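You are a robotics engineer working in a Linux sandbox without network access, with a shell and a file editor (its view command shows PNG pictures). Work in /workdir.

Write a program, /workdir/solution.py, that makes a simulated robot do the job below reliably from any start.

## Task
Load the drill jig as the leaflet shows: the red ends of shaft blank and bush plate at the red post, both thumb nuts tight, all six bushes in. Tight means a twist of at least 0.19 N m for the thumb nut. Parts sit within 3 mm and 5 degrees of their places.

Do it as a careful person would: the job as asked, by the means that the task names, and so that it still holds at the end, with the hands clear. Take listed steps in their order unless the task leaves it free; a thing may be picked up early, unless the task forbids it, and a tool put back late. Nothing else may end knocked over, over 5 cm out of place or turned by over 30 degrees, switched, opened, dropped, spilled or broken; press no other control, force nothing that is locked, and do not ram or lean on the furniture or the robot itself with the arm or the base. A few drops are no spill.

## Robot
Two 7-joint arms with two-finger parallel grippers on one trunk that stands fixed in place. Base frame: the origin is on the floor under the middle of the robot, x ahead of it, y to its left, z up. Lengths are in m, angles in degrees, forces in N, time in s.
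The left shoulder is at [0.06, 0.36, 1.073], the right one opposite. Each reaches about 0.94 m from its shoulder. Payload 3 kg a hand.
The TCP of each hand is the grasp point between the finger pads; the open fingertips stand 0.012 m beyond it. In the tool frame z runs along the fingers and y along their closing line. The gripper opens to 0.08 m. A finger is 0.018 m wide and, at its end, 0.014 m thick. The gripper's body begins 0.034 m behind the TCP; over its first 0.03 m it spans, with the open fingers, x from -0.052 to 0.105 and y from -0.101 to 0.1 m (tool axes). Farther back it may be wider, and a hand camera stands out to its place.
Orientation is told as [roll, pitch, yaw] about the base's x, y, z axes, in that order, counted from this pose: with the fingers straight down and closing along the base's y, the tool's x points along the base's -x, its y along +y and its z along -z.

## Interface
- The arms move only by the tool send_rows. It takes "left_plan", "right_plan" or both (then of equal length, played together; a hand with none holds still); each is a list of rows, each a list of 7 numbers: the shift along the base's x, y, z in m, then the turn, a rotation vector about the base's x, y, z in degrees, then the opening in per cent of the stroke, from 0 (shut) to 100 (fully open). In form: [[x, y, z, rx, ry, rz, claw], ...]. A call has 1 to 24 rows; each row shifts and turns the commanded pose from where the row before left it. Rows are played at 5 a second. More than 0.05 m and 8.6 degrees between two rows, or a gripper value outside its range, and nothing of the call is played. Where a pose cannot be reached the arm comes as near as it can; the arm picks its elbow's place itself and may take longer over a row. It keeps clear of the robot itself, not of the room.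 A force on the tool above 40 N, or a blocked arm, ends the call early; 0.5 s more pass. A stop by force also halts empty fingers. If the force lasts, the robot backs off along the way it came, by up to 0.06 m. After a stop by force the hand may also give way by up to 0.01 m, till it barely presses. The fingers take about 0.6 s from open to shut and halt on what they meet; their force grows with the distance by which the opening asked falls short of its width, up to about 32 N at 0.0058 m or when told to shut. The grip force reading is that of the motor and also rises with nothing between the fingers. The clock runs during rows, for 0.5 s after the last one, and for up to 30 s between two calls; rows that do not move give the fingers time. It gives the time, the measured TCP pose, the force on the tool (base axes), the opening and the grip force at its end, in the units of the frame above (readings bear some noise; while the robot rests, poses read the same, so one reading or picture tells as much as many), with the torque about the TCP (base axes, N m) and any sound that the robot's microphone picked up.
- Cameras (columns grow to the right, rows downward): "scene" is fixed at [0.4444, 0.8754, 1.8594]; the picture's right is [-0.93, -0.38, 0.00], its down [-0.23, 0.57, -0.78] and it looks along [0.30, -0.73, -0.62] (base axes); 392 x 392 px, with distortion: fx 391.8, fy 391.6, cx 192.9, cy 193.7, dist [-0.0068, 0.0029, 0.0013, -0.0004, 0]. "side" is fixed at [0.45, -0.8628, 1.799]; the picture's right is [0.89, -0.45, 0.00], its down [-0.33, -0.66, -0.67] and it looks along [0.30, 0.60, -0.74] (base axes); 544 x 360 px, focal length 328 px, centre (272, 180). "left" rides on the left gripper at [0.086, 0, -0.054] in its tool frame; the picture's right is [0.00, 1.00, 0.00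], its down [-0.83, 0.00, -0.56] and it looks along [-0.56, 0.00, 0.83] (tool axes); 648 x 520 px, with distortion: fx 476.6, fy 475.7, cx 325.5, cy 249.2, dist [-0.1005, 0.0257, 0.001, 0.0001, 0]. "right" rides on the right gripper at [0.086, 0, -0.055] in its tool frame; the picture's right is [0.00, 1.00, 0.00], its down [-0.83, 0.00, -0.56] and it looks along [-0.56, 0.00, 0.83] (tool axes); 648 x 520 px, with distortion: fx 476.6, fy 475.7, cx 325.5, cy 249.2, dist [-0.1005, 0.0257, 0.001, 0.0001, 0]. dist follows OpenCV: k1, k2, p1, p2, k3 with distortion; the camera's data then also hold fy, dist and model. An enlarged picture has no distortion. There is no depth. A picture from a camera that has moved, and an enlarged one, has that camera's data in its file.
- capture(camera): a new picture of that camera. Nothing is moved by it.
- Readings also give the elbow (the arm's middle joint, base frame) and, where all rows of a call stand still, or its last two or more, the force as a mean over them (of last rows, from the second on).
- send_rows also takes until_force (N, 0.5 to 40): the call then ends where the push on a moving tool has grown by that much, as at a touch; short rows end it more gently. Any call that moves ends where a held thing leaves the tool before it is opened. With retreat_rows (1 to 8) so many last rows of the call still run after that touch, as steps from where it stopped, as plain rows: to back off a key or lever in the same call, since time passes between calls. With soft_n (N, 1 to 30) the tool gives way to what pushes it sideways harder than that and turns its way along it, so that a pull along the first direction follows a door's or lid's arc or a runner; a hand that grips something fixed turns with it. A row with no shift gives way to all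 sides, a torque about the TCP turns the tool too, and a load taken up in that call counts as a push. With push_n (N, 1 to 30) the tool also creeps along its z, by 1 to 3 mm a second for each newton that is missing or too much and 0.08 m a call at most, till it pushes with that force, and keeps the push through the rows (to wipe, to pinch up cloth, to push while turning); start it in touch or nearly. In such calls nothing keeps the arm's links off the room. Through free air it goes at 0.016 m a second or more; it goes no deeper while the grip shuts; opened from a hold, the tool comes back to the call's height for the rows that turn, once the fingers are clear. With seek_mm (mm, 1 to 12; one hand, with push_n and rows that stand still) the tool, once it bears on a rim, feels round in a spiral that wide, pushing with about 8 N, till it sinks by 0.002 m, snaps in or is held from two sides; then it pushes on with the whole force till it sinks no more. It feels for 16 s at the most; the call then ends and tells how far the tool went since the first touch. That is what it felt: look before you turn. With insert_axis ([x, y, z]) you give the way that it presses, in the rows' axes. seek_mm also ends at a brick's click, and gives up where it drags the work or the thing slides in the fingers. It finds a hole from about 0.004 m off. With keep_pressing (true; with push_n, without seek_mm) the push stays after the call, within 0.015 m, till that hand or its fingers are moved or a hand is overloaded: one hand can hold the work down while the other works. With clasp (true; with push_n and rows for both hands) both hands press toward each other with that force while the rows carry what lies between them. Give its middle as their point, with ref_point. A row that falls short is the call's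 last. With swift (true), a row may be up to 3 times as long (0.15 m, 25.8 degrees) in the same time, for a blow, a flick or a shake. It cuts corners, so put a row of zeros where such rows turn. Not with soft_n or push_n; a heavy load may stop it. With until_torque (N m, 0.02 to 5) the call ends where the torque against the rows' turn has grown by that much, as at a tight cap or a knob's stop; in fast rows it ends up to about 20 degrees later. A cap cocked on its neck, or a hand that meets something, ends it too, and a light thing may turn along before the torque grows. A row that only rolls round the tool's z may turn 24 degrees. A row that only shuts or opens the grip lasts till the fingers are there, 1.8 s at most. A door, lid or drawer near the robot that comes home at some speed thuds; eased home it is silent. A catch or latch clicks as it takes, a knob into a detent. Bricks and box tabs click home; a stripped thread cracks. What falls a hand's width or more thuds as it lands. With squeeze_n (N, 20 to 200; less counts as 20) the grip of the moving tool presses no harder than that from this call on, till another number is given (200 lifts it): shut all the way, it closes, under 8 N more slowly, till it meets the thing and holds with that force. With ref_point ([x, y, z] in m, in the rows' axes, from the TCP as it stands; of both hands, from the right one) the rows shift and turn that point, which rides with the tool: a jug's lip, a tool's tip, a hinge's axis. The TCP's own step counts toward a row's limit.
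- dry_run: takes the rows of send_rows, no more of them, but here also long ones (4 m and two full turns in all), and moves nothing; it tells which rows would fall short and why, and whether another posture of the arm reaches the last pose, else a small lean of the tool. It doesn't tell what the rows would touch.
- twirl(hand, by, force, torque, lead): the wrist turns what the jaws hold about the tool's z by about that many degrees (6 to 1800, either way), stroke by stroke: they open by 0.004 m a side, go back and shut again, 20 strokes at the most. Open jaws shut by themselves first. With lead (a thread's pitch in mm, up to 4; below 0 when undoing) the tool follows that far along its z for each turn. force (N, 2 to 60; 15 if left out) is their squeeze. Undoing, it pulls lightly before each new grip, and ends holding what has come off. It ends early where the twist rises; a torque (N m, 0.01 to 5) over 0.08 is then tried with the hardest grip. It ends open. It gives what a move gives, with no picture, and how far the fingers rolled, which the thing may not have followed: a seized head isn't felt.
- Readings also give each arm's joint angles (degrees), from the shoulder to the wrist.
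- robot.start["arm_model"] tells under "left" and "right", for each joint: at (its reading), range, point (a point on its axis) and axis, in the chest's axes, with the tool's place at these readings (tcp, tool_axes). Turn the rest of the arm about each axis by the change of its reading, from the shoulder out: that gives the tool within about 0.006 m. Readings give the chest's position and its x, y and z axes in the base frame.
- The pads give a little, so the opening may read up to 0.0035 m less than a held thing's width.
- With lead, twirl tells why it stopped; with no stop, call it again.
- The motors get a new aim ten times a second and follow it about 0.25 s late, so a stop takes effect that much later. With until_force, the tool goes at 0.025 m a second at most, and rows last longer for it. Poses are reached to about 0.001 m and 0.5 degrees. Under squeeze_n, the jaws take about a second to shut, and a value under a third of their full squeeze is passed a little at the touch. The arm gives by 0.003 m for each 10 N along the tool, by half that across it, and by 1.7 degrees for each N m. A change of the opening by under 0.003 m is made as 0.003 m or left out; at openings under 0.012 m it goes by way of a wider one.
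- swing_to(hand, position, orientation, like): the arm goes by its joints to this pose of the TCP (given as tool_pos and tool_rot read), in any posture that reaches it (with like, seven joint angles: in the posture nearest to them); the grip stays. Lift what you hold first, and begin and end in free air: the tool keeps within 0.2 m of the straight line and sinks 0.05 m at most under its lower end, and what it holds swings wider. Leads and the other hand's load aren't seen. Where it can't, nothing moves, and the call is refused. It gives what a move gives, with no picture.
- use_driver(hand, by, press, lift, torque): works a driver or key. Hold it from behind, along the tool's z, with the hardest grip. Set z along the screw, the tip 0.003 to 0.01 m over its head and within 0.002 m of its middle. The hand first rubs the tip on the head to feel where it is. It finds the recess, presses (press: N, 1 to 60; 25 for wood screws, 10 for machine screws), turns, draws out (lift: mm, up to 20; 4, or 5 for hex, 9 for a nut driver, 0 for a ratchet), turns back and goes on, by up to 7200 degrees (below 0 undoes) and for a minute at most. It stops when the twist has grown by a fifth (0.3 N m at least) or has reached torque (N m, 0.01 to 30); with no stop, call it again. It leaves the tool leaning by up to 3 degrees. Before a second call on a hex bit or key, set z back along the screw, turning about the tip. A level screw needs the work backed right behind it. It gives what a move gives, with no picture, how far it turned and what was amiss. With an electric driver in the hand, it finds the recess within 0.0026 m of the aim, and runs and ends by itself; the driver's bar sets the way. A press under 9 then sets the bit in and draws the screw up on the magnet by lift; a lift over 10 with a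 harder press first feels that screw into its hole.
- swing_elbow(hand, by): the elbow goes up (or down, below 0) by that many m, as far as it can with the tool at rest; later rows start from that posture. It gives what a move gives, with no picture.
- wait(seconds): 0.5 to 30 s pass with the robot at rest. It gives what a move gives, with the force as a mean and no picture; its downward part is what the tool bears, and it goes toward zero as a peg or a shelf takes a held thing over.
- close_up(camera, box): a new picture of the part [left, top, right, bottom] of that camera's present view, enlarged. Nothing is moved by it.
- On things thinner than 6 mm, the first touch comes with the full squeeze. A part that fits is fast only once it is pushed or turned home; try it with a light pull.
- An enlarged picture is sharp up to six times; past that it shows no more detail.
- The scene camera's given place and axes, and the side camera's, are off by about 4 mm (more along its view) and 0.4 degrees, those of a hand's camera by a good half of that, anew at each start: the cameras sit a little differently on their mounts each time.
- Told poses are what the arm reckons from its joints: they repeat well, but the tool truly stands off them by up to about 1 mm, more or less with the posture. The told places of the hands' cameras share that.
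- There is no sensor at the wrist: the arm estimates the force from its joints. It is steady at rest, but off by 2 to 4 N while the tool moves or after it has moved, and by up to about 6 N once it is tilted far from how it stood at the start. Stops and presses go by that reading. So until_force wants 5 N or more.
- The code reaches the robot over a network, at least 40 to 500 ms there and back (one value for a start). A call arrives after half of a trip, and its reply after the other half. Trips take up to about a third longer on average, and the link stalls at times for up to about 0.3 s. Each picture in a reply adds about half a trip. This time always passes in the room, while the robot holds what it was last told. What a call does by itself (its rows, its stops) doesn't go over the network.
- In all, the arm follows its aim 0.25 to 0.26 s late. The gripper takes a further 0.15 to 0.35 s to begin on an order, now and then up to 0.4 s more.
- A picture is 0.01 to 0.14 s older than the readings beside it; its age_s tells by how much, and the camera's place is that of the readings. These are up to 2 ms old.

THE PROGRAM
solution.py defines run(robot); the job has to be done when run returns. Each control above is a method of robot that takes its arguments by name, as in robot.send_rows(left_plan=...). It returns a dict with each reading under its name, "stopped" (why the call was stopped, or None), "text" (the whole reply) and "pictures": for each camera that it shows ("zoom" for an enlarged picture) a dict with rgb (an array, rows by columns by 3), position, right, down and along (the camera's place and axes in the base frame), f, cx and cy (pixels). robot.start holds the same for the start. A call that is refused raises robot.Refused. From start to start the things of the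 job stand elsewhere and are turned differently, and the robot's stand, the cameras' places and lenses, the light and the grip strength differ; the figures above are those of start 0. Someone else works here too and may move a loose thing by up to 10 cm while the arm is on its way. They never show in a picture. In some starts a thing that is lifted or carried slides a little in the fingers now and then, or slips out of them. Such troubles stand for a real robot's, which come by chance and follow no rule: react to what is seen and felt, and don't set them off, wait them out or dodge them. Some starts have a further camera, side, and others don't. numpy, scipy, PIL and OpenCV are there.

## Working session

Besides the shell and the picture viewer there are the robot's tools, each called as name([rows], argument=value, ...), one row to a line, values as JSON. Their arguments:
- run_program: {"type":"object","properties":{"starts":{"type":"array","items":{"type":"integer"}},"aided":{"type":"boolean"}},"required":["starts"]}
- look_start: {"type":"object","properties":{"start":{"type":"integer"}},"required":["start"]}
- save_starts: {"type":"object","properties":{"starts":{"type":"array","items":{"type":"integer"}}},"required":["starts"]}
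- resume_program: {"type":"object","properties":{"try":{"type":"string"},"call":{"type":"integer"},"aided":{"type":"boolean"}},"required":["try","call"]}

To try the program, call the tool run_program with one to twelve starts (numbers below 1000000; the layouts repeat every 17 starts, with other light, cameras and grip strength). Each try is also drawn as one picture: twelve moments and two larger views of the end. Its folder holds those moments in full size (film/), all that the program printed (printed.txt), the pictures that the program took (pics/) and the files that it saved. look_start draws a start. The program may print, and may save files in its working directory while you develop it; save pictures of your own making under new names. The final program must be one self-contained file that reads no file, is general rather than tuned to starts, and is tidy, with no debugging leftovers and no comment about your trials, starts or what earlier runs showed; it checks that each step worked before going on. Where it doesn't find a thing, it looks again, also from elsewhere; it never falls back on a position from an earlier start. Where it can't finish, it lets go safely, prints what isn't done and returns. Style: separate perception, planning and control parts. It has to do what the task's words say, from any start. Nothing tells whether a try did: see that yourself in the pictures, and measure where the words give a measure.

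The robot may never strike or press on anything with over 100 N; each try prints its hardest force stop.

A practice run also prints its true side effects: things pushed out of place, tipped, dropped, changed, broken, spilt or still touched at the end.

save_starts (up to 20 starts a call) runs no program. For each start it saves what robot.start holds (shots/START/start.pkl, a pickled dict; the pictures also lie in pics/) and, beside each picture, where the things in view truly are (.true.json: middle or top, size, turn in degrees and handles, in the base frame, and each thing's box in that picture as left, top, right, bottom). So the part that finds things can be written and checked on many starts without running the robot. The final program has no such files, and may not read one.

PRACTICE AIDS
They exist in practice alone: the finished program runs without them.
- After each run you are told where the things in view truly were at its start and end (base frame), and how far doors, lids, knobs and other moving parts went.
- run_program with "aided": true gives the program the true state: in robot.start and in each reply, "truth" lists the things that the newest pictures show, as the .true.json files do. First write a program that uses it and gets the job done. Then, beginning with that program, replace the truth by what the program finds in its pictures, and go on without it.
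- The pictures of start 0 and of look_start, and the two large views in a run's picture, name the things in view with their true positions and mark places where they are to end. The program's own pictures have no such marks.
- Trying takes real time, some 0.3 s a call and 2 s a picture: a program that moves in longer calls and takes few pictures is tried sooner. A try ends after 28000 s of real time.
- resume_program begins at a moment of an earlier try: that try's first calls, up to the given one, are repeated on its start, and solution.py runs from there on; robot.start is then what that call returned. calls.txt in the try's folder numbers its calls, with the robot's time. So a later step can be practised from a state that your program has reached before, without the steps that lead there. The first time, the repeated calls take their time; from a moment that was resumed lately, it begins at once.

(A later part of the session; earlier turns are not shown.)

```bash
cd /workdir; cat src/50_plan.py
```

```text
# ======================================================================================
# Planning: grips, clearance and reach
# ======================================================================================

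STROKE = 80 * MM
ROOMS_TO_PICK, ROOM_TO_LET_GO = ((4 * MM, 0.0), (2 * MM, 2.5)), 2.2 * MM
# Coming closer to something than a margin, and lower over it than the headroom, costs that much.
MARGINS, MARGIN_COSTS = np.array([12, 8, 4, 2, 0]) * MM, np.array([0.5, 1.5, 4.0, 14.0, math.inf])
FINGER_HEADROOM, BODY_HEADROOM = 0.9 * MM, np.array([8, 6, 4, 2.5, 1.5]) * MM
TRAVEL_HEADROOM, ROUGH_STRIDE = 12 * MM, 23
DETOUR_COST, EASY_COST, WORST_COST = 4.0, 17.0, 85.0


def hand_body():
    """Points on the palm, the camera and the wrist, in the tool's axes."""
    palm = blocks(((-20, -101, -95), (20, 101, -34.5)), step=6 * MM)
    palm[:, 0] *= np.interp(palm[:, 2], (-90 * MM, -34.5 * MM), (1.6, 1.0))
    lens = block((-13 * MM, -13 * MM, -25 * MM), (13 * MM, 13 * MM, 0), 5 * MM) @ turn(Y, -34).T
    rest = blocks(((-53, -16, -80), (-29, 16, -45)), ((25, -13, -90), (80, 13, -63)), step=6 * MM)
    return np.vstack([palm, lens + [84 * MM, 0, -56 * MM], rest, drum(45 * MM, -0.2, -0.105, 12 * MM)])


HAND_BODY = hand_body()
FINGERS = np.vstack([block(*box, 3.5 * MM) for box in finger_boxes(2 * MM)])
FINGER_SHIFTS = np.sign(FINGERS) * Y / 2


def finger_skin(gap, stride=1):
    """Points on the fingers at an opening, or at each of an array of openings."""
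    return FINGERS[::stride] + np.multiply.outer(gap - 2 * MM, FINGER_SHIFTS[::stride])


@dataclass(eq=False)
class Grip:
    """A way to hold a thing: the tool's pose in the thing's axes, and the width between the pads.

    With sweep, the tool stands that far off the thing's middle, and the fingers draw it in.
    A grip that isn't firm may let the thing swivel, and serves only to carry it to a free spot.
    """
    tool: Pose
    width: float
    cost: float
    sweep: float = 0.0
    firm: bool = True

    def gap(self, room):
        return np.minimum(self.width + 2 * (self.sweep + room), STROKE)

    def gaps(self, room):
        """The openings that the fingers go through as they close."""
        return np.linspace(self.gap(room), self.width, 3 if np.max(self.sweep) > 3 * MM else 1)


def round_grips(radius, z0, z1):
    """Grips across a round wall that reaches from z0 to z1."""
    wall = np.linspace(z0, z1, 20)[:, None] * Z
    tilts = [0] + [side * tilt for tilt in (6, 12, 21, 30, 38, 45, 52, 69, 90, 135, 180) for side in (1, -1)]
    for tilt, back, aside in product(tilts, np.arange(2, 13, 1.5), (0, 3, -3, 6, -6, 8.5, -8.5)):
        rot = hand_rot(0, tilt)
        tool = Pose(wall.mean(axis=0) - rot @ [aside * MM, 0, back * MM], rot)
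        x, _, z = tool.local(wall).T / MM
        held = ((np.abs(x) < 8.6) & (z < 11.6)).mean() * (z1 - z0) / MM
        if held > 4.2:
            cost = 0.25 * max(8 - held, 0) ** 2 + min(abs(tilt) / 15, 3) + abs(aside) / 4 + 0.1 * abs(back - 6.5)
            yield Grip(tool, 2 * radius, cost)


def vee_grips():
    for yaw, half, cost in ((0, VEE_HALF[1], 0), (90, VEE_HALF[0], 2)):
        for tilt, back, aside in product(range(-180, 180, 5), (8, 11, 14, 17), (0, 5, -5)):
            rot = hand_rot(yaw, tilt)
            tool = Pose(VEE.middle - rot @ [aside * MM, 0, back * MM], rot)
            shallow = 0.05 * (back - 10) ** 2
            yield Grip(tool, 2 * half, cost + shallow + abs(aside) / 4 + min(abs(tilt) / 3, 12))


def bar_grips(heights_mm, width):
    for yaw, along, (index, height) in product((0, 180), (0, 12, -12, 24, -24), enumerate(heights_mm)):
        yield Grip(Pose([along * MM, 0, height * MM], hand_rot(yaw)), width, abs(along) / 12 + index ** 2)


def pinches(thing, rot, draws, count=100):
    """A stack of grips, with the tool turned like this, on a light round thing; the tools are in the base frame."""
    points = thing.pose(thing.kind.skin) @ rot
    low, high = points[:, 1].min(), points[:, 1].max()
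    patches = points[points[:, 1] < low + 0.15 * MM], points[points[:, 1] > high - 0.15 * MM]
    ends = [patch.mean(axis=0) for patch in patches]
    aside, back, sweep = draws.uniform(-1, 1, (3, count))
    sweep = sweep * abs(sweep) * (STROKE - (high - low) - 4 * MM) / 2
    tcps = (ends[0] + ends[1]) / 2 + np.stack([8 * MM * aside, sweep, 6 * MM * back - 8 * MM], axis=1)
    on_pads = [np.minimum(9 * MM - abs(patch[:, :1] - tcps[:, 0]), 12 * MM - (patch[:, 2:] - tcps[:, 2])) for patch in patches]
    inside = np.minimum(*(on_pad.max(axis=0) for on_pad in on_pads)) / MM
    cost = 4 + angle_between(ends[1] - ends[0], Y) / 8 + angle_between(rot[:, 2], -Z) / 15 + abs(sweep) / (4 * MM)
    cost += np.where(inside > 1.5, 0.4 * np.maximum(4 - inside, 0) ** 2, math.inf)
    return Grip(Pose(tcps @ rot.T, [rot] * count), np.full(count, high - low), cost, abs(sweep), False)


def by_cost(grips):
    return sorted(grips, key=lambda grip: grip.cost)


GRIPS = {
    VEE: by_cost(vee_grips()),
    SHAFT: by_cost(bar_grips((4, 6.5, 8.5), 2 * SHAFT_RADIUS)),
    PLATE: by_cost(bar_grips((14.5, 17, 20), 2 * PLATE_HALF[1])),
    NUT: by_cost(round_grips(NUT_RADIUS, 1 * MM, NUT_HEIGHT - 1 * MM)),
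    BUSH: by_cost(round_grips(HEAD_RADIUS, SHANK_LENGTH + 0.7 * MM, BUSH_HEIGHT - 0.7 * MM)),
}
TURNING_GRIPS = [grip for grip in GRIPS[NUT] if grip.tool.rot[2, 2] < -0.999 and abs(grip.tool.pos[0]) < 1 * MM]


@dataclass(eq=False)
class Step:
    """A step of the leaflet.

    seats are in the jig's axes, in the order to fill them. A thing first meets the jig at entry
    over its seat, is pushed in with push newtons, and may be let go any of shorts over its seat.
    """
    kind: Kind
    seats: list
    grips: list
    entry: float
    push: float
    shorts: tuple = (0.0,)


STEPS = [
    Step(VEE, [Pose([x, 0, POCKET_FLOOR]) for x in POCKET_X], GRIPS[VEE], DECK_TOP - POCKET_FLOOR, 10),
    Step(SHAFT, [Pose([0, 0, SHAFT_LEVEL])], GRIPS[SHAFT], GROOVE - 2 * MM, 7),
    Step(PLATE, [Pose([0, 0, SHOULDER_TOP])], GRIPS[PLATE], STUD_TOP - SHOULDER_TOP, 15),
    Step(NUT, [Pose([x, 0, PLATE_TOP]) for x in (POST_X, -POST_X)], TURNING_GRIPS, STUD_TOP - PLATE_TOP, 8,
         (THREAD_LENGTH,)),
    Step(BUSH, [Pose([x, 0, PLATE_TOP - SHANK_LENGTH]) for x in BUSH_HOLE_X], GRIPS[BUSH], SHANK_LENGTH, 10,
         (0.0, 2 * MM, 4 * MM)),
]


class Reach:
    """Which tool poses suit the arm."""

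    WRIST_BACK, WRIST_ASIDE, WRIST_RADIUS = 0.207, 0.088, 0.07

    def __init__(self, shoulder):
        self.shoulder = shoulder

    def wrist(self, tool):
        """Where the forearm ends."""
        along = tool.axis(2)
        behind = tool.pos - self.WRIST_BACK * along
        inward = self.shoulder - behind
        return behind + self.WRIST_ASIDE * unit(inward - (inward * along).sum(axis=-1, keepdims=True) * along)

    def middle_yaw(self, tool):
        """The yaw at which the last joint is in the middle of its range."""
        return heading(tool.pos - self.shoulder) + 45

    def angles(self, tool):
        """The tool's yaw, tilt and roll; of the yaws a full turn apart, the one that the last joint can give."""
        angles, middle = hand_angles(tool.rot), self.middle_yaw(tool)
        angles[0] = middle + wrap(angles[0] - middle)
        return angles

    def stretch(self, tool):
        return np.linalg.norm(self.wrist(tool) - self.shoulder, axis=-1)

    def between(self, start, goal, shares):
        """Poses on the way from start to goal; it is straight unless that leads out of reach."""
        first, last = self.angles(start), self.angles(goal)
        most = max(0.68, self.stretch(start), self.stretch(goal))
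        poses = [Pose(start.pos + share * (goal.pos - start.pos), hand_rot(*(first + share * (last - first))))
                 for share in shares]
        return [pose.shifted(max(self.stretch(pose) - most, 0) * unit(self.shoulder - self.wrist(pose)) * [1, 1, 0])
                for pose in poses]

    def cost(self, tool):
        stretch = self.stretch(tool)
        twist = abs(wrap(heading(tool.axis(1)) - 90 - self.middle_yaw(tool)))
        cost = np.maximum(stretch - 0.66, 0) / (10 * MM) + np.maximum(twist - 135, 0) / 10
        return np.where((0.2 < stretch) & (stretch < 0.703) & (twist < 158), cost, math.inf)

    def view_of(self, camera, point, yaw, tilt, distance):
        """A tool pose that shows point, as near to this yaw and tilt as the arm can do."""
        ways = product(range(-180, 180, 15), (0, 12, -12, 24))
        poses = [(camera.tool_to_see(point, hand_rot(yaw + more_yaw, tilt + more_tilt), distance),
                  abs(more_yaw) / 60 + abs(more_tilt) / 4) for more_yaw, more_tilt in ways]
        pose, _ = min(poses, key=lambda way: way[1] + self.cost(way[0]))
        return pose if self.cost(pose) < math.inf else None


@dataclass(eq=False)
class Transfer:
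    """A thing's way from source to target; both poses are spun to suit the grip.

    seat is the step's seat that target stands for, or None for a place on the bench.
    """
    grip: Grip
    source: Pose
    target: Pose
    seat: Pose
    room: float
    short: float
    cost: float

    @property
    def pick(self):
        return self.source @ self.grip.tool


def cost_of(transfer):
    return transfer.cost if transfer else WORST_COST


class Planner:
    """Plans for one thing among the others as they now stand."""

    def __init__(self, bench, reach, thing=None):
        self.bench, self.reach, self.thing = bench, reach, thing
        heights = bench.heights(without=thing)
        self.tops = np.stack([bench.z + grown(heights, margin) for margin in MARGINS], axis=-1)
        self.spins = np.array([turn(Z, spin) for spin in (thing.kind.spins if thing else (0,))])
        self.known_holds = {}

    def headroom(self, points):
        """For each margin, how far the lowest of these points is over what lies under it."""
        return (points[..., 2:] - self.tops[self.bench.grid.cells_of(points)]).min(axis=-2)

    def costs_of(self, tools, gaps, stride=1):
        """How awkward each of a stack of tool poses is; infinite if it is out of reach or touches something.

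        A stride over one tries only some of the hand's points, and so gives a lower bound.
        """
        lean = np.degrees(np.arccos(np.clip(-tools.rot[:, 2, 2], -1, 1)))
        costs = self.reach.cost(tools) + np.maximum(lean - 35, 0) / 10
        fingers = np.concatenate([finger_skin(gap, stride) for gap in gaps], axis=-2)
        for skin, least in ((fingers, FINGER_HEADROOM), (HAND_BODY[::stride], BODY_HEADROOM)):
            points = skin @ tools.rot.transpose(0, 2, 1) + tools.pos[:, None]
            costs += np.where(self.headroom(points) < least, MARGIN_COSTS, 0).sum(axis=1)
        wrist_room = self.headroom(self.reach.wrist(tools)[:, None])[:, 0]
        return np.where(wrist_room > self.reach.WRIST_RADIUS, costs, math.inf)

    def holds(self, pose, grip, room, lift=0.0, spun=True):
        """The best spins of a pose at which the hand has room for this grip: cost, spun pose and tool pose."""
        key = pose, grip, room, lift
        if key not in self.known_holds:
            self.known_holds[key] = list(self.find_holds(pose, grip, room, lift, spun))
        return self.known_holds[key]

    def find_holds(self, pose, grip, room, lift, spun):
        rots = pose.rot @ (self.spins if spun else self.spins[:1])
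        ups = rots[:, 2] @ grip.tool.rot
        rots = rots[(abs(ups[:, 1]) < 0.08) & (ups[:, 2] < -0.55)]
        if len(rots):
            tools = Pose(pose.pos + rots @ grip.tool.pos + lift * Z, rots @ grip.tool.rot)
            bounds = self.costs_of(tools, grip.gaps(room), ROUGH_STRIDE)
            best = [index for index in np.argsort(bounds)[:8] if bounds[index] < math.inf]
            for index, cost in zip(best, self.costs_of(tools[best], grip.gaps(room)) if best else ()):
                if cost < math.inf:
                    yield cost, Pose(pose.pos, rots[index]), tools[index]

    def transfer(self, source, goals, grips, below, avoid=()):
        """The cheapest way from source to one of the goals that costs less than below, or None.

        A goal is a cost, a pose, how far over it the thing is let go, and the seat that it is.
        avoid lists tool poses that have failed before.
        """
        best, least = None, min((goal[0] for goal in goals), default=math.inf)
        for grip in grips:
            picks = [(grip.cost + more + cost + 10 * sum(are_alike(tool, other) for other in avoid), pose, tool, room)
                     for room, more in ROOMS_TO_PICK if grip.cost + more + least < below
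                     for cost, pose, tool in self.holds(source, grip, room, spun=grip.firm)]
            picks = sorted(picks, key=lambda pick: pick[0])[:12]
            for goal_cost, pose, short, seat in goals:
                if not picks or picks[0][0] + goal_cost >= below:
                    continue
                for pick, place in product(picks, self.holds(pose, grip, ROOM_TO_LET_GO, short)):
                    twist = abs(wrap(heading(pick[2].axis(1)) - heading(place[2].axis(1))))
                    cost = pick[0] + place[0] + goal_cost + twist / 360
                    if cost < below:
                        below, best = cost, Transfer(grip, pick[1], place[1], seat, pick[3], short, cost)
        return best

    def roomy_pinches(self, count=3000):
        """Of a great many pinches drawn at random, those that seem to have the most room."""
        draws, found = np.random.default_rng(0), []
        for yaw, tilt in draws.uniform(-1, 1, (count, 2)) * [180, 42]:
            stack = pinches(self.thing, hand_rot(yaw, tilt), draws)
            bounds = stack.cost + self.costs_of(stack.tool, stack.gaps(ROOMS_TO_PICK[-1][0]), ROUGH_STRIDE)
            found += [(bounds[index], stack, index) for index in np.argsort(bounds)[:8] if bounds[index] < WORST_COST]
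        to_thing = self.thing.pose.inverse()
        return by_cost(Grip(to_thing @ stack.tool[i], stack.width[i], stack.cost[i], stack.sweep[i], False)
                       for _, stack, i in sorted(found, key=lambda pinch: pinch[0])[:count])

    def free_spots(self, count=2):
        """Places on the bench that have the most room round them."""
        bench, spots = self.bench, []
        room = ndimage.distance_transform_edt((self.tops[..., -1] < bench.z + 3 * MM) & bench.area) * CELL
        away = np.linalg.norm(bench.grid.places - self.thing.middle[:2], axis=2)
        merit = np.minimum(room, 0.06) - 0.04 * away
        while len(spots) < count:
            place = bench.grid.places[np.unravel_index(merit.argmax(), merit.shape)]
            merit[np.linalg.norm(bench.grid.places - place, axis=2) < 0.06] = -1
            spots.append(np.array([*place, bench.z]))
        return spots

    def stopovers(self, step, goals, rests):
        """Goals on the bench from which the thing can go on, or where it lies less upside down than now."""
        found = []
        for spot, rest in product(self.free_spots(), rests):
            for pose in resting_poses(step.kind, rest, spot):
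                onward = self.transfer(pose, goals, step.grips, EASY_COST)
                if onward or pose.rot[2, 2] > self.thing.pose.rot[2, 2] + 0.3:
                    found.append((onward.cost if onward else EASY_COST, pose, 0.0, None))
        return sorted(found, key=lambda goal: goal[0])

    def goals_at(self, step, seats):
        return [(0.3 * rank + (short - step.shorts[0]) / MM, self.bench.jig.pose @ seat, short, seat)
                for rank, seat in enumerate(seats) for short in step.shorts]

    def way_in(self, step, seats, avoid=()):
        """The thing's way straight to one of the seats, or None."""
        return self.transfer(self.thing.pose, self.goals_at(step, seats), step.grips, WORST_COST, avoid)

    def way_out(self, step, seats, below=WORST_COST, avoid=()):
        """A small thing's way to a better place to start from, or None."""
        kind, source, best = step.kind, self.thing.pose, None
        goals = self.goals_at(step, seats)[:6]
        rests = sorted(kind.rests, key=lambda rest: abs(rest[0][2, 2] - source.rot[2, 2]))
        tries = [(rests[:1], False)] + [(rests[:1], True)] * (kind is not VEE) + [(rests[1:], False)] * (not self.thing.upright)
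        for ways, with_pinches in tries:
            grips = self.roomy_pinches() if with_pinches else GRIPS[kind]
            best = self.transfer(source, self.stopovers(step, goals, ways), grips, below, avoid) or best
            below = best.cost if best else below
            if below < EASY_COST - DETOUR_COST:
                break
        return best

    def next_move(self, step, seats, avoid=()):
        """The thing's way to one of the seats or, where that is too awkward, by way of a free spot."""
        direct = self.way_in(step, seats, avoid)
        if step.kind not in SMALL_KINDS or cost_of(direct) < EASY_COST:
            return direct
        return self.way_out(step, seats, cost_of(direct) - DETOUR_COST * bool(direct), avoid) or direct

    def early_move(self, step):
        """A way out that the thing should take now, as the loaded jig would hem it in; or None."""
        done, later = STEPS[:STEPS.index(step)], copy.copy(self.bench)
        later.things = [thing for thing in later.things if all(thing.kind is not other.kind for other in done)]
        later.things += [Thing(other.kind, later.jig.pose @ seat) for other in done for seat in other.seats]
        cost = cost_of(Planner(later, self.reach, self.thing).next_move(step, step.seats))
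        return self.way_out(step, step.seats, cost - DETOUR_COST) if cost > EASY_COST else None

    def touches(self, tool, gap):
        skin = np.vstack([finger_skin(gap), HAND_BODY])
        return self.reach.cost(tool) == math.inf or self.headroom(tool(skin))[-1] < -2 * MM

    def place_for(self, load):
        """Where to put down a load that can't go in: on a free spot, or else where it came from."""
        source, kind = load.transfer.source, self.thing.kind
        places = []
        if kind in SMALL_KINDS:
            lowest = source(kind.skin)[:, 2].min()
            for spot, yaw in product(self.free_spots(), range(0, 360, 30)):
                pose = Pose(spot + (source.pos[2] - lowest) * Z, turn(Z, yaw) @ source.rot)
                tool = (pose @ load.hold.inverse()).shifted(2 * MM * Z)
                places.append((self.costs_of(tool[None], [load.transfer.grip.gap(ROOM_TO_LET_GO)])[0], pose))
        return min(places + [(WORST_COST, source)], key=lambda place: place[0])[1]

    def safe_height(self, tools, skin):
        """The least height of the tool at which a skin clears everything at all of these poses."""
        return max(tool.pos[2] - self.headroom(tool(skin))[0] for tool in tools) + TRAVEL_HEADROOM


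def between_pads(hold, grip, kind):
    """A thing's pose in the tool's axes once the pads have centred it and turned it to lie flat on them."""
    if not grip.firm:
        return hold.shifted(-hold(kind.middle) * Y)
    touch = grip.tool(8 * MM * Z)
    rot = shortest_turn(hold.rot @ grip.tool.axis(1), Y) @ hold.rot
    return Pose(hold(touch) * [1, 0, 1] - rot @ touch, rot)


def are_alike(a, b):
    return norm(a.pos - b.pos) < 8 * MM and angle_apart(a, b) < 25
```

```bash
cd /workdir; cat src/60_arm.py src/70_hand.py
```

```text
# ======================================================================================
# Control: the arm
# ======================================================================================

ROW_TIME, MOST_ROWS = 0.2, 24
STILL = [0.0] * 6


class Arm:
    """One arm: its last readings, the pose it was last told, and straight moves from there."""

    def __init__(self, robot, side):
        self.robot, self.side = robot, side
        self.take_over(robot.start)
        self.opening = min(self.gap, STROKE)
        shoulder = np.array(robot.start["chest position"]) + robot.start["arm_model"][side]["point"][0]
        self.reach = Reach(shoulder)

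    def read(self, reply):
        rot = Rotation.from_euler("xyz", reply[self.side + "_tool_rot"], degrees=True).as_matrix()
        self.pose = Pose(reply[self.side + "_tool_pos"], rot @ FINGERS_DOWN)
        self.gap = reply[self.side + "_finger_gap"]
        self.joints = np.array(reply[self.side + "_joint angles"])
        self.stopped, self.text = reply["stopped"], reply["text"]

    def take_over(self, reply):
        """After a call that moved the arm by itself, go on from where it now stands."""
        self.read(reply)
        self.aim = self.pose

    def is_at(self, goal, within=1.5 * MM, degrees=0.8):
        return norm(self.pose.pos - goal.pos) < within and angle_apart(self.pose, goal) < degrees

    def rows_to(self, goals, speed, turn_speed):
        """Rows through the goal poses, easing in and out of each leg."""
        rows, at = [], self.aim
        for goal in goals:
            start, swing = at, norm(self.reach.angles(goal) - self.reach.angles(at))
            places = [pose.pos for pose in self.reach.between(start, goal, np.linspace(0, 1, 21))]
            length = 20 * np.linalg.norm(np.diff(places, axis=0), axis=1).max()
            count = max(1, math.ceil(max(length / speed, swing / turn_speed) / ROW_TIME))
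            pace = np.ones(count) if count < 2 else np.array([0.3, 0.7] + [1] * (count - 2) + [0.7, 0.3])
            for to in self.reach.between(start, goal, np.cumsum(pace) / pace.sum()):
                rows.append([*(to.pos - at.pos), *turn_vector(to.rot @ at.rot.T)])
                at = to
        return rows

    def play(self, rows, **options):
        """Play rows; False if the robot ended them early."""
        claw = float(np.clip(100 * self.opening / STROKE, 0, 100))
        for part in np.array_split(np.array(rows, float), math.ceil(len(rows) / MOST_ROWS)):
            options[self.side + "_plan"] = [[*row, claw] for row in part.tolist()]
            self.read(self.robot.send_rows(**options))
            if self.stopped:
                self.aim = self.pose
                return False
        return True

    def move(self, *goals, speed=0.2, turn_speed=38.0, **options):
        """Go through the goal poses; False if stopped on the way."""
        done = self.play(self.rows_to(goals, speed, turn_speed) + [STILL], **options)
        self.aim = goals[-1] if done and self.is_at(goals[-1]) else self.pose
        return done

    def settle_at(self, goal, within=0.4 * MM, degrees=0.25, tries=4):
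        """Go to a goal close by, and work off what the joints' friction leaves."""
        if not self.is_at(goal) and not self.move(goal, speed=0.05):
            return False
        for _ in range(tries):
            if self.is_at(goal, within, degrees):
                break
            shift, spin = goal.pos - self.pose.pos, turn_vector(goal.rot @ self.pose.rot.T)
            gain = 1.0 if norm(shift) > 1.5 * MM else 0.7
            if not self.play([[*(gain * shift), *(gain * spin)], STILL]):
                return False
        self.aim = goal
        return True

    def set_gap(self, gap):
        self.opening = gap
        self.play([STILL] * 3)

    def feel_down(self, goal, force, speed=0.02):
        """Go to a goal below; False if something was met before."""
        return self.move(goal, speed=speed, until_force=force)

    def seek_hole(self, push):
        self.play([STILL] * 3, push_n=push, seek_mm=4, insert_axis=[0, 0, -1])
        self.aim = self.pose

    def twist(self, degrees, step, **options):
        """Turn about the vertical; gives how far it went."""
        before, count = self.reach.angles(self.pose)[0], math.ceil(abs(degrees) / step)
        self.play([[0, 0, 0, 0, 0, degrees / count]] * count, **options)
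        self.aim = self.pose
        return self.reach.angles(self.pose)[0] - before

    def twirl(self, degrees, torque, lead):
        """Screw on what the fingers stand round; True if the twist rose to that torque."""
        self.take_over(self.robot.twirl(hand=self.side, by=degrees, force=40, torque=torque, lead=lead / MM))
        self.opening = self.gap
        return "torque asked" in self.text

    def raise_elbow(self):
        """Bring the elbow back over the wrist if it has drifted aside."""
        if abs(self.joints[2]) > 30:
            self.read(self.robot.swing_elbow(hand=self.side, by=0.2))


# ======================================================================================
# Control: the working hand
# ======================================================================================

HOVER = 45 * MM
TOUCH_FORCE = 8.0
TWIRL_TORQUE, PROOF_TORQUE = 0.3, 0.25


class Setback(Exception):
    """An attempt has failed; the job may try again."""


class Lost(Setback):
    """A thing is not where it was thought to be."""


@dataclass(eq=False)
class Load:
    """What the hand holds: the thing, its pose in the tool's axes, and the opening that it gave."""
    thing: Thing
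    transfer: Transfer
    hold: Pose
    gap: float


class Hand:
    """The right hand: it goes about among the things on the bench, looks at them, takes and sets them."""

    def __init__(self, robot):
        self.robot, self.arm = robot, Arm(robot, "right")
        self.camera = Camera(robot.capture(camera="right")["pictures"]["right"], self.arm.pose)
        self.bench, self.load = None, None

    def planner(self, thing=None):
        return Planner(self.bench, self.arm.reach, thing)

    # ---- going about and looking

    def look(self, points=None):
        """A view from where the hand stands, enlarged round the points if there are any."""
        if points is None:
            picture = self.robot.capture(camera="right")["pictures"]["right"]
        else:
            box = self.camera.box_round(self.arm.pose, points)
            picture = self.robot.close_up(camera="right", box=box)["pictures"]["zoom"]
        return View(picture, self.camera, self.arm.pose.pos, self.arm.gap)

    def look_round(self, kind, pose, room=12 * MM):
        """A view of a thing that should be about here."""
        size = np.abs(kind.skin - kind.middle).max() + room
        return self.look(pose(kind.middle) + size * np.vstack([np.eye(3), -np.eye(3)]) if size < 0.1 else None)

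    def height_to_travel(self, goal):
        if self.bench is None:
            return 0.0
        skins = [HAND_BODY, finger_skin(self.arm.gap), finger_skin(self.arm.opening)]
        if self.load:
            skins.append(self.load.hold(self.load.thing.kind.skin[::5]))
        path = self.arm.reach.between(self.arm.aim, goal, np.linspace(0, 1, 50))
        return self.planner(self.load and self.load.thing).safe_height(path, np.vstack(skins))

    def travel(self, goal):
        """Go to a pose in free air, up and over whatever stands between."""
        arm = self.arm
        for _ in range(3):
            height = self.height_to_travel(goal)
            legs = [pose.shifted((height - pose.pos[2]) * Z) for pose in (arm.aim, goal) if pose.pos[2] < height]
            if arm.aim.pos[2] < height <= goal.pos[2] or goal.pos[2] >= height:
                legs = legs[:1]
            arrived = arm.move(*legs, goal, speed=0.12 if self.load else 0.2)
            self.check_load()
            if not arrived:
                raise Setback("the hand met something on its way")
            if arm.is_at(goal):
                return
        raise Setback("the arm can't reach there")

    def go_to_see(self, point, yaw, tilt, distance):
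        """Bring the camera to bear on a point; False if that is out of reach."""
        pose = self.arm.reach.view_of(self.camera, point, yaw, tilt, distance)
        if pose:
            self.travel(pose)
        return bool(pose)

    def rise(self, height=HOVER):
        self.arm.move(self.arm.aim.shifted(height * Z), speed=0.06)
        self.check_load()

    def views_of(self, kind, pose, yaw=0.0):
        """Close views of a thing, from above and aslant."""
        if kind in SMALL_KINDS:
            spots = [(kind.middle, 34), (kind.middle, 0)]
        else:
            spots = [(kind.middle + 0.08 * X, 25), (kind.middle - 0.08 * X, 5)]
        return [self.look_round(kind, pose, 16 * MM) for point, tilt in spots if self.go_to_see(pose(point), yaw, tilt, 0.2)]

    # ---- taking

    def find_again(self, thing, transfer):
        """Hover over a thing and measure it from there. Gives its pose and the views of it."""
        kind, hover, hidden = thing.kind, transfer.pick.shifted(HOVER * Z), self.bench.hidden_by_others(thing)
        self.travel(hover)
        for look in (lambda: [self.look_round(kind, transfer.source)], lambda: self.views_of(kind, transfer.source)):
            views = look()
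            seen = fit_thing(kind, views, transfer.source, slack=(3, 3, 0.4, 0, 0, 4), hidden=hidden)
            if seen.support > LEAST_SUPPORT:
                break
        else:
            raise Lost(f"the {kind.name} is no longer there")
        thing.pose = seen.pose
        if norm((seen.middle - transfer.source(kind.middle))[:2]) > 3 * MM or angle_apart(seen.pose, transfer.source) > 6:
            raise Setback(f"the {kind.name} has shifted")
        if not self.arm.is_at(hover):
            self.travel(hover)
        return views

    def take(self, thing, transfer):
        """Grip a thing as planned, and lift it."""
        arm, kind, grip = self.arm, thing.kind, transfer.grip
        arm.opening = grip.gap(transfer.room)
        views = self.find_again(thing, transfer)
        pick = thing.pose @ grip.tool
        near = pick.shifted(20 * MM * Z)
        if arm.feel_down(near, TOUCH_FORCE) and arm.settle_at(near):
            arm.feel_down(pick, TOUCH_FORCE)
        if arm.pose.pos[2] > pick.pos[2] + 1.5 * MM:
            raise Setback(f"the hand met something over the {kind.name}")
        views.append(self.look_round(kind, thing.pose))
        seen = fit_thing(kind, views, thing.pose, (2, 1.2, 0.8, 0.5), (1.5, 1.5, 1, 0, 0, 2), self.bench.hidden_by_others(thing))
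        arm.set_gap(0.0)
        if not grip.width - (3 if grip.firm else 12) * MM < arm.gap < grip.width + 2.5 * MM:
            arm.set_gap(grip.gap(transfer.room))
            raise Lost(f"the fingers didn't close on the {kind.name}")
        self.load = Load(thing, transfer, between_pads(arm.pose.inverse() @ seen.pose, grip, kind), arm.gap)
        self.rise(30 * MM)

    def check_load(self):
        load = self.load
        if load and self.arm.gap < load.gap - (2.5 if load.transfer.grip.firm else 9) * MM:
            load.thing.pose, self.load = self.arm.pose @ load.hold, None
            raise Lost(f"the {load.thing.kind.name} slipped out of the fingers")

    def check_hold(self, view):
        """Correct the load's pose in the hand by what the view shows."""
        load = self.load
        hold = fit_held(load.thing.kind, view, load.hold)
        if hold is None:
            raise Setback(f"the {load.thing.kind.name} has slid too far in the fingers")
        load.hold = hold

    # ---- setting down

    def let_go(self):
        load, self.load = self.load, None
        load.thing.pose = self.arm.pose @ load.hold
        self.arm.set_gap(load.transfer.grip.gap(ROOM_TO_LET_GO))

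    def set_down(self, target):
        """Stand the load on the bench and leave it."""
        thing, goal = self.load.thing, target @ self.load.hold.inverse()
        self.travel(goal.shifted(20 * MM * Z))
        self.arm.feel_down(goal.shifted(-0.5 * MM * Z), 6.0, 0.012)
        self.let_go()
        thing.pose = target
        self.rise()

    def insert(self, step):
        """Bring the load into its seat, and keep hold of it. Gives the seat's pose as seen from there."""
        arm, load = self.arm, self.load
        target, short = load.transfer.target, load.transfer.short
        near_enough = min(3 * MM, (step.entry - short) / 2)
        for _ in range(3):
            over = (target @ load.hold.inverse()).shifted((step.entry + 15 * MM) * Z)
            if arm.is_at(over, 20 * MM, 10):
                arm.move(over, speed=0.05)
            else:
                self.travel(over)
            self.check_load()
            view = self.look()
            self.check_hold(view)
            seen_target = self.bench.correction(view) @ target
            goal = (seen_target @ load.hold.inverse()).shifted(short * Z)
            if self.planner(load.thing).touches(goal, load.gap):
                raise Setback(f"the {step.kind.name} can't go in as it is held")
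            arm.settle_at(goal.shifted((step.entry - short + 3 * MM) * Z))
            arm.feel_down(goal.shifted(-1.5 * MM * Z), min(step.push, 12), 0.01)
            if arm.pose.pos[2] > goal.pos[2] + 1.5 * MM:
                self.check_load()
                arm.seek_hole(step.push)
            self.check_load()
            if arm.pose.pos[2] < goal.pos[2] + near_enough:
                return seen_target
            self.rise(max(over.pos[2] - arm.pose.pos[2], 0))
        raise Setback(f"the {step.kind.name} doesn't go in")

    def screw_down(self, seat):
        """Run the held nut down its stud and tighten it; leaves the fingers open round it."""
        arm, load = self.arm, self.load
        self.load = None
        tight = False
        for _ in range(6):
            if arm.twirl(1500, TWIRL_TORQUE, THREAD_PITCH):
                tight = self.prove_tight(seat, load)
            if tight:
                break
            self.centre_on(seat, arm.pose.pos[2], arm.reach.angles(arm.pose)[0])
        load.thing.pose = seat
        arm.set_gap(load.transfer.grip.gap(5 * MM))
        return tight

    def centre_on(self, seat, height, yaw):
        self.arm.settle_at(Pose([*seat.pos[:2], height], hand_rot(yaw)))

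    def prove_tight(self, seat, load):
        """Twist with the hardest grip till the fingers slip; then the nut has to stop two short twists."""
        arm, grip = self.arm, load.transfer.grip
        stops = []
        for degrees, options in ((-100, {}), (-24, {"until_torque": PROOF_TORQUE}), (-24, {"until_torque": PROOF_TORQUE})):
            arm.set_gap(grip.gap(5 * MM))
            height = max(arm.pose.pos[2], seat(grip.tool.pos)[2])
            self.centre_on(seat, height, arm.reach.middle_yaw(arm.pose))
            arm.opening = 0.0
            arm.play([STILL] * 3, squeeze_n=200)
            stops.append(abs(arm.twist(degrees, 2 if options else 5, **options)) < 13)
        arm.set_gap(grip.gap(5 * MM))
        return all(stops[1:])
```

```bash
cd /workdir; cat src/80_job.py; cat dev/dbg.py; cat dev/replay.py; cat dev/ed.py; ls runs | tail -20
```

```text
# ======================================================================================
# The job
# ======================================================================================

BENCH_HEIGHT = 0.8
PARKED_LEFT = Pose([0.38, 0.45, 1.2], hand_rot(0))
OVERVIEWS = ((0.58, -0.27), (0.62, -0.08), (0.62, -0.46), (0.74, -0.27), (0.46, -0.2))
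# Views of the bench round the jig: the place looked at, from the jig's middle; yaw, tilt and distance.
SURVEY = ((-0.04, -0.22, 0, 22, 0.32), (-0.04, -0.10, 90, 5, 0.26), (-0.02, -0.20, 180, 10, 0.30),
          (-0.05, 0.0, 180, 34, 0.30), (0.0, 0.10, 180, 10, 0.28), (0.0, 0.24, 180, 12, 0.28),
          (-0.04, 0.07, 90, 10, 0.24), (-0.04, 0.06, 0, 0, 0.26), (-0.03, 0.26, 0, 0, 0.30),
          (-0.04, 0.31, -65, 20, 0.30), (0.0, 0.30, -90, 12, 0.26), (-0.04, 0.20, -65, 34, 0.30),
          (-0.04, -0.08, -85, 5, 0.24))
SPARE_ATTEMPTS = 7


class Job:
    def __init__(self, robot):
        self.robot, self.hand = robot, Hand(robot)
        self.open_seats = {step.kind: list(step.seats) for step in STEPS}
        self.surveys = 0

    @property
    def bench(self):
        return self.hand.bench

    # ---- finding the things

    def find_jig(self):
        grid = Grid((0.3, -0.7), (1.0, 0.2), 3 * MM)
        for x, y in OVERVIEWS:
            self.hand.go_to_see(np.array([x, y, BENCH_HEIGHT]), 0, 22, 0.52)
            found = match_pattern(JIG, [self.hand.look()], grid, BENCH_HEIGHT, 1)
            if found and found[0][1] > 0.82:
                return found[0][0]
        raise Setback("the jig is not to be seen")

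    def survey_views(self, jig_place):
        """Views all round the jig; each further survey looks from somewhere else."""
        shift = np.array([math.sin(2.4 * self.surveys), math.sin(1.3 * self.surveys)]) * 0.025
        more_yaw, self.surveys = 20 * math.sin(4.0 * self.surveys), self.surveys + 1
        self.hand.arm.opening, views = STROKE, []
        for dx, dy, yaw, tilt, distance in SURVEY:
            if self.hand.go_to_see(jig_place + [*(shift + (dx, dy)), 10 * MM], yaw + more_yaw, tilt, distance):
                views.append(self.hand.look())
        return views

    def survey(self):
        """Map the bench, and find each part that isn't known yet."""
        if self.bench is None:
            rough = self.find_jig()
            views = self.survey_views(rough.pos)
            self.hand.bench = locate_jig(views, rough)
            if self.bench is None:
                raise Setback("the jig can't be measured")
        else:
            views = self.survey_views(self.bench.jig.pose.pos)
        self.bench.remap(views)
        for kind, seats in self.open_seats.items():
            for candidate in self.bench.candidates(kind, views):
                if len(self.bench.loose(kind)) >= len(seats):
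                    break
                self.examine(candidate, views)

    def examine(self, candidate, wide_views=()):
        """Look closely at a place where a thing may lie, and note the thing if it does."""
        kind, bench = candidate.kind, self.bench
        if any(norm((thing.middle - candidate.middle)[:2]) < 10 * MM for thing in bench.loose(kind)):
            return
        views = self.hand.views_of(kind, candidate.pose) if kind in SMALL_KINDS or not wide_views else wide_views
        thing = views and bench.recognise(candidate, views)
        if thing:
            bench.add(thing)

    def next_thing(self, kind, failures):
        """The loose thing of this kind to go on with: one that lies on its side first, a troublesome one last."""
        for _ in range(2):
            if len(self.bench.loose(kind)) >= len(self.open_seats[kind]):
                break
            self.survey()
        loose = self.bench.loose(kind)
        if not loose:
            raise Setback(f"no {kind.name} is to be seen")
        return min(loose, key=lambda thing: (sum(norm(thing.middle - pose.pos) < 25 * MM for pose in failures),
                                             thing.upright, self.bench.distance_to_jig(thing) * (kind is not BUSH), -thing.middle[2]))

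    # ---- the steps

    def seat_one(self, step, thing, transfer):
        hand = self.hand
        seat = hand.insert(step)
        if step.kind is NUT:
            tight = hand.screw_down(seat)
        else:
            hand.let_go()
        hand.rise()
        if not is_seated(thing, [hand.look_round(step.kind, seat)], seat, self.bench):
            if not is_seated(thing, hand.views_of(step.kind, seat), seat, self.bench):
                raise Lost(f"the {step.kind.name} doesn't sit in its place")
        if step.kind is NUT and not tight:
            raise Setback("the nut isn't tight")
        thing.pose, thing.seated = transfer.target, True
        self.open_seats[step.kind].remove(transfer.seat)

    def carry_out(self, step, thing, transfer):
        self.hand.take(thing, transfer)
        if transfer.seat is None:
            self.hand.set_down(transfer.target)
            self.bench.things.remove(thing)
            self.examine(thing)
        else:
            self.seat_one(step, thing, transfer)
        self.hand.arm.raise_elbow()

    def clear_tight_places(self):
        """Move aside, while the jig is still low, the nuts and bushes that the loaded jig would hem in."""
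        for step in STEPS:
            for thing in self.bench.loose(step.kind) * (step.kind in (NUT, BUSH)):
                transfer = self.hand.planner(thing).early_move(step)
                try:
                    if transfer:
                        self.carry_out(step, thing, transfer)
                except Setback as setback:
                    print(f"{step.kind.name}: {setback}")
                    self.recover(thing, setback)

    def do_step(self, step):
        """Fill the step's seats; False if that can't be done."""
        seats, failures = self.open_seats[step.kind], []
        for _ in range(2 * len(seats) + SPARE_ATTEMPTS):
            if not seats:
                break
            thing = transfer = None
            try:
                thing = self.next_thing(step.kind, failures)
                transfer = self.hand.planner(thing).next_move(step, seats, failures)
                if transfer is None:
                    failures.append(Pose(thing.middle))
                    raise Lost(f"the hand has no room at the {step.kind.name}")
                self.carry_out(step, thing, transfer)
            except Setback as setback:
                print(f"{step.kind.name}: {setback}")
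                if transfer:
                    failures.append(transfer.pick)
                self.recover(thing, setback)
        return not seats

    def recover(self, thing, setback):
        """Get the hand free and empty, and look again where the thing is."""
        hand = self.hand
        try:
            hand.rise(25 * MM)
            if hand.load:
                hand.set_down(hand.planner(thing).place_for(hand.load))
            if thing in self.bench.things:
                self.bench.things.remove(thing)
                self.examine(thing)
        except Setback as further:
            print(f"while recovering: {further}")

    def clear_off(self):
        hand = self.hand
        if hand.load:
            hand.arm.feel_down(hand.arm.pose.shifted(-0.2 * Z), 6.0)
            hand.let_go()
        hand.arm.move(hand.arm.aim.shifted(max(BENCH_HEIGHT + 0.28 - hand.arm.aim.pos[2], 0) * Z))

    def run(self):
        try:
            Arm(self.robot, "left").move(PARKED_LEFT)
            self.survey()
            self.clear_tight_places()
            for step in STEPS:
                if not self.do_step(step):
                    break
        except (Setback, self.robot.Refused) as trouble:
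            print(f"Stopped: {trouble}")
        self.clear_off()
        left = [f"{len(seats)} x {kind.name}" for kind, seats in self.open_seats.items() if seats]
        print("Not done: " + ", ".join(left) if left else "The jig is loaded.")


def run(robot):
    Job(robot).run()
import pickle, time, traceback, functools
np.set_printoptions(precision=1, suppress=True, linewidth=170)
class Rec:
    def __init__(s, robot, save=True):
        s._r = robot; s.Refused = robot.Refused; s.start = robot.start; s.n = 0; s.npic = 0; s.t = 0; s.truth = {}; s.last = robot.start
        s._f = open('rec.pkl', 'wb') if save else None
        s.out = open('trace.txt', 'w') if save else None
        s._dump('start', {}, robot.start)
    def _dump(s, name, kw, d):
        e = dict(d)
        if e.get('pictures'): e['pictures'] = {k: {a: b for a, b in p.items() if a != 'rgb'} for k, p in e['pictures'].items()}
        if s._f: pickle.dump((name, kw, e), s._f); s._f.flush()
        if d.get('truth'): s.now = d['truth']
        if 't' in d: s.t = d['t']; s.last = d
    def __getattr__(s, name):
        f = getattr(s._r, name)
        def g(**kw):
            s.n += 1
            d = f(**kw); s._dump(name, kw, d)
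            if d.get('pictures'): s.npic += 1
            if name in ('twirl',) or d.get('stopped') or kw.get('seek_mm') or 'sound' in d.get('text', '').lower() or 'heard' in d.get('text', '').lower():
                lines = [l for l in d['text'].split('\n') if l and not l.startswith(('left_', 'right_', 't:', 'chest', 'right joints', 'truth'))]
                say(name, {k: v for k, v in kw.items() if 'plan' not in k}, ' | '.join(lines).replace('the commanded pose now lies on the row\'s line, as far along as the tool got','').replace('the commanded pose is now the measured one','').replace('the force on the tool changed by as much as was asked','FORCE').replace('(right hand)','')[:200], 'z %.1f' % (d['right_tool_pos'][2] * 1000) if 'right_tool_pos' in d else '')
            return d
        return g
R = None
import builtins
def say(*a): builtins.print(f'[{R.n} p{R.npic} {R.t:.0f}s]', *a, flush=True, file=R.out)
def print(*a): say('##', *a); builtins.print(f'[{R.n} p{R.npic}]', *a)
def ps(p): return f'{p.pos*1000} {Rotation.from_matrix(p.rot).as_euler("ZYX", degrees=True)}'
def ts(p): return f'{p.pos*1000} {hand_angles(p.rot)}'
def vs_truth(th):
    c = [t for t in getattr(R, 'now', []) if t['name'] == th.kind.name and 'centre' in t]
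    if not c: return ''
    t = min(c, key=lambda t: norm(t['centre'] - th.middle))
    return f'err {(th.middle - t["centre"])*1000} tilt {t["tilt"]} yaw {t["yaw"]}'
def th_s(th): return 'None' if th is None else f'{th.kind.name} {th.middle*1000} up {th.pose.rot[2,2]:.2f} s{th.support:.2f} {vs_truth(th)}'
def tr_s(t):
    if t is None: return 'NONE'
    return 'c%.1f g%.1f sw%.0f firm %d seat %s room%.0f sh%.0f pick %s place %s tool %s' % (t.cost, t.grip.cost, t.grip.sweep*1000, t.grip.firm, t.seat and round(t.seat.pos[0]*1000), t.room*1000, t.short*1000, np.round(hand_angles(t.pick.rot))[:2], np.round(hand_angles((t.target@t.grip.tool).rot))[:2], np.round(t.grip.tool.pos*1000, 1)[::2])
def trace(owner, name, after):
    f = owner[name] if isinstance(owner, dict) else getattr(owner, name)
    def g(*a, **k):
        t0 = time.process_time(); r = f(*a, **k); dt = time.process_time() - t0
        try:
            m = after(r, *a, **k)
            if m: say(name, m, f'({dt:.0f}s)' if dt > 3 else '')
        except Exception: traceback.print_exc()
        return r
    if isinstance(owner, dict): owner[name] = g
    else: setattr(owner, name, g)
G = globals()
trace(G, 'locate_jig', lambda r, views, rough: r and ps(r.jig.pose) + f' mount {(views[0].camera.mount.pos-views[0].camera.told.pos)*1000}')
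trace(Bench, 'recognise', lambda r, s, th, views: f'{th.kind.name} guess {th.middle*1000} -> {th_s(r)}')
trace(Bench, 'correction', lambda r, s, *a: f'{(r(s.jig.pose.pos)-s.jig.pose.pos)*1000} yaw {heading(r.axis(0)):.2f}')
trace(Job, 'next_thing', lambda r, s, *a: '')
_co = Job.carry_out
def co(s, step, thing, t): say('PLAN', th_s(thing) + ' :: ' + tr_s(t)); return _co(s, step, thing, t)
Job.carry_out = co
trace(Hand, 'take', lambda r, s, *a: f'gap {s.load.gap*1000:.1f} hold {ps(s.load.hold)} joints {s.arm.joints}')
trace(G, 'fit_held', lambda r, kind, view, hold: r and f'{kind.name} moved {(r(kind.middle)-hold(kind.middle))*1000} {turn_vector(r.rot@hold.rot.T)} {vs_truth(Thing(kind, view.tool@r))}' or 'none')
trace(Hand, 'insert', lambda r, s, *a: f'off goal {((s.arm.pose@s.load.hold).pos-r.pos)*1000} F {np.array(R.last["right_contact_force"])}')
trace(Hand, 'set_down', lambda r, s, target: ps(target))
trace(Hand, 'prove_tight', lambda r, *a: str(r))
trace(Arm, 'twist', lambda r, s, *a, **k: f'{a} {k} -> {r:.0f} gap {s.gap*1000:.1f}')
trace(G, 'is_seated', lambda r, th, views, seat, *a: f'{r} {vs_truth(Thing(th.kind, seat))}')
def run(robot, save=True):
    global R, JOB
    R = Rec(robot, save)
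    try:
        JOB = Job(R); JOB.run()
    except Exception:
        if not save: raise
        print(traceback.format_exc())
    say('end, cpu %.0f' % time.process_time())
import pickle,glob,sys,cv2,numpy as np
def rundir(run,start=None): return glob.glob(f'/workdir/runs/{int(run):03d}_start{start if start is not None else "*"}')[0]
def records(d):
    out=[]
    with open(d+'/rec.pkl','rb') as f:
        while True:
            try: out.append(pickle.load(f))
            except EOFError: return out
def picfiles(d):
    fs=[f for f in glob.glob(d+'/pics/*.png') if not f.split('/')[-1].startswith('000_')]
    return sorted(fs,key=lambda f:int(f.split('/')[-1].split('_')[0]))
class End(BaseException): pass
class Replay:
    class Refused(Exception): pass
    def __init__(s,d,until=10**9):
        s.rec=records(d); s.start=s.rec[0][2]; s.i=0; s.until=until
        n=sum(bool(r[2].get('pictures')) for r in s.rec[1:]); s.files=picfiles(d)[-n:]; s.k=0
    def __getattr__(s,name):
        def g(**kw):
            s.i+=1
            if s.i>=len(s.rec) or s.i>s.until: raise End('end of record')
            n,k,d=s.rec[s.i]
            if n!=name: raise End(f'diverged at {s.i}: {name} vs {n}')
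            d=dict(d)
            if d.get('pictures'):
                d['pictures']={c:dict(p,rgb=cv2.imread(s.files[s.k])[:,:,::-1].copy()) for c,p in d['pictures'].items()}; s.k+=1
            return d
        return g
def sub(f,a,b):
    f='/workdir/src/'+f; s=open(f).read(); assert s.count(a)==1,(f,s.count(a),a); open(f,'w').write(s.replace(a,b))
def between(f,a,b,new):
    f='/workdir/src/'+f; s=open(f).read(); assert s.count(a)==1,(f,s.count(a),a); i=s.index(a); j=s.index(b,i+1) if b else len(s); open(f,'w').write(s[:i]+new+s[j:])
016_start0
017_start0
017_start2
017_start6
017_start7
018_start1
018_start3
018_start4
018_start5
018_start6
018_start7
018_start8
019_start1
019_start13
019_start14
019_start15
019_start3
019_start4
019_start7
019_start8
```

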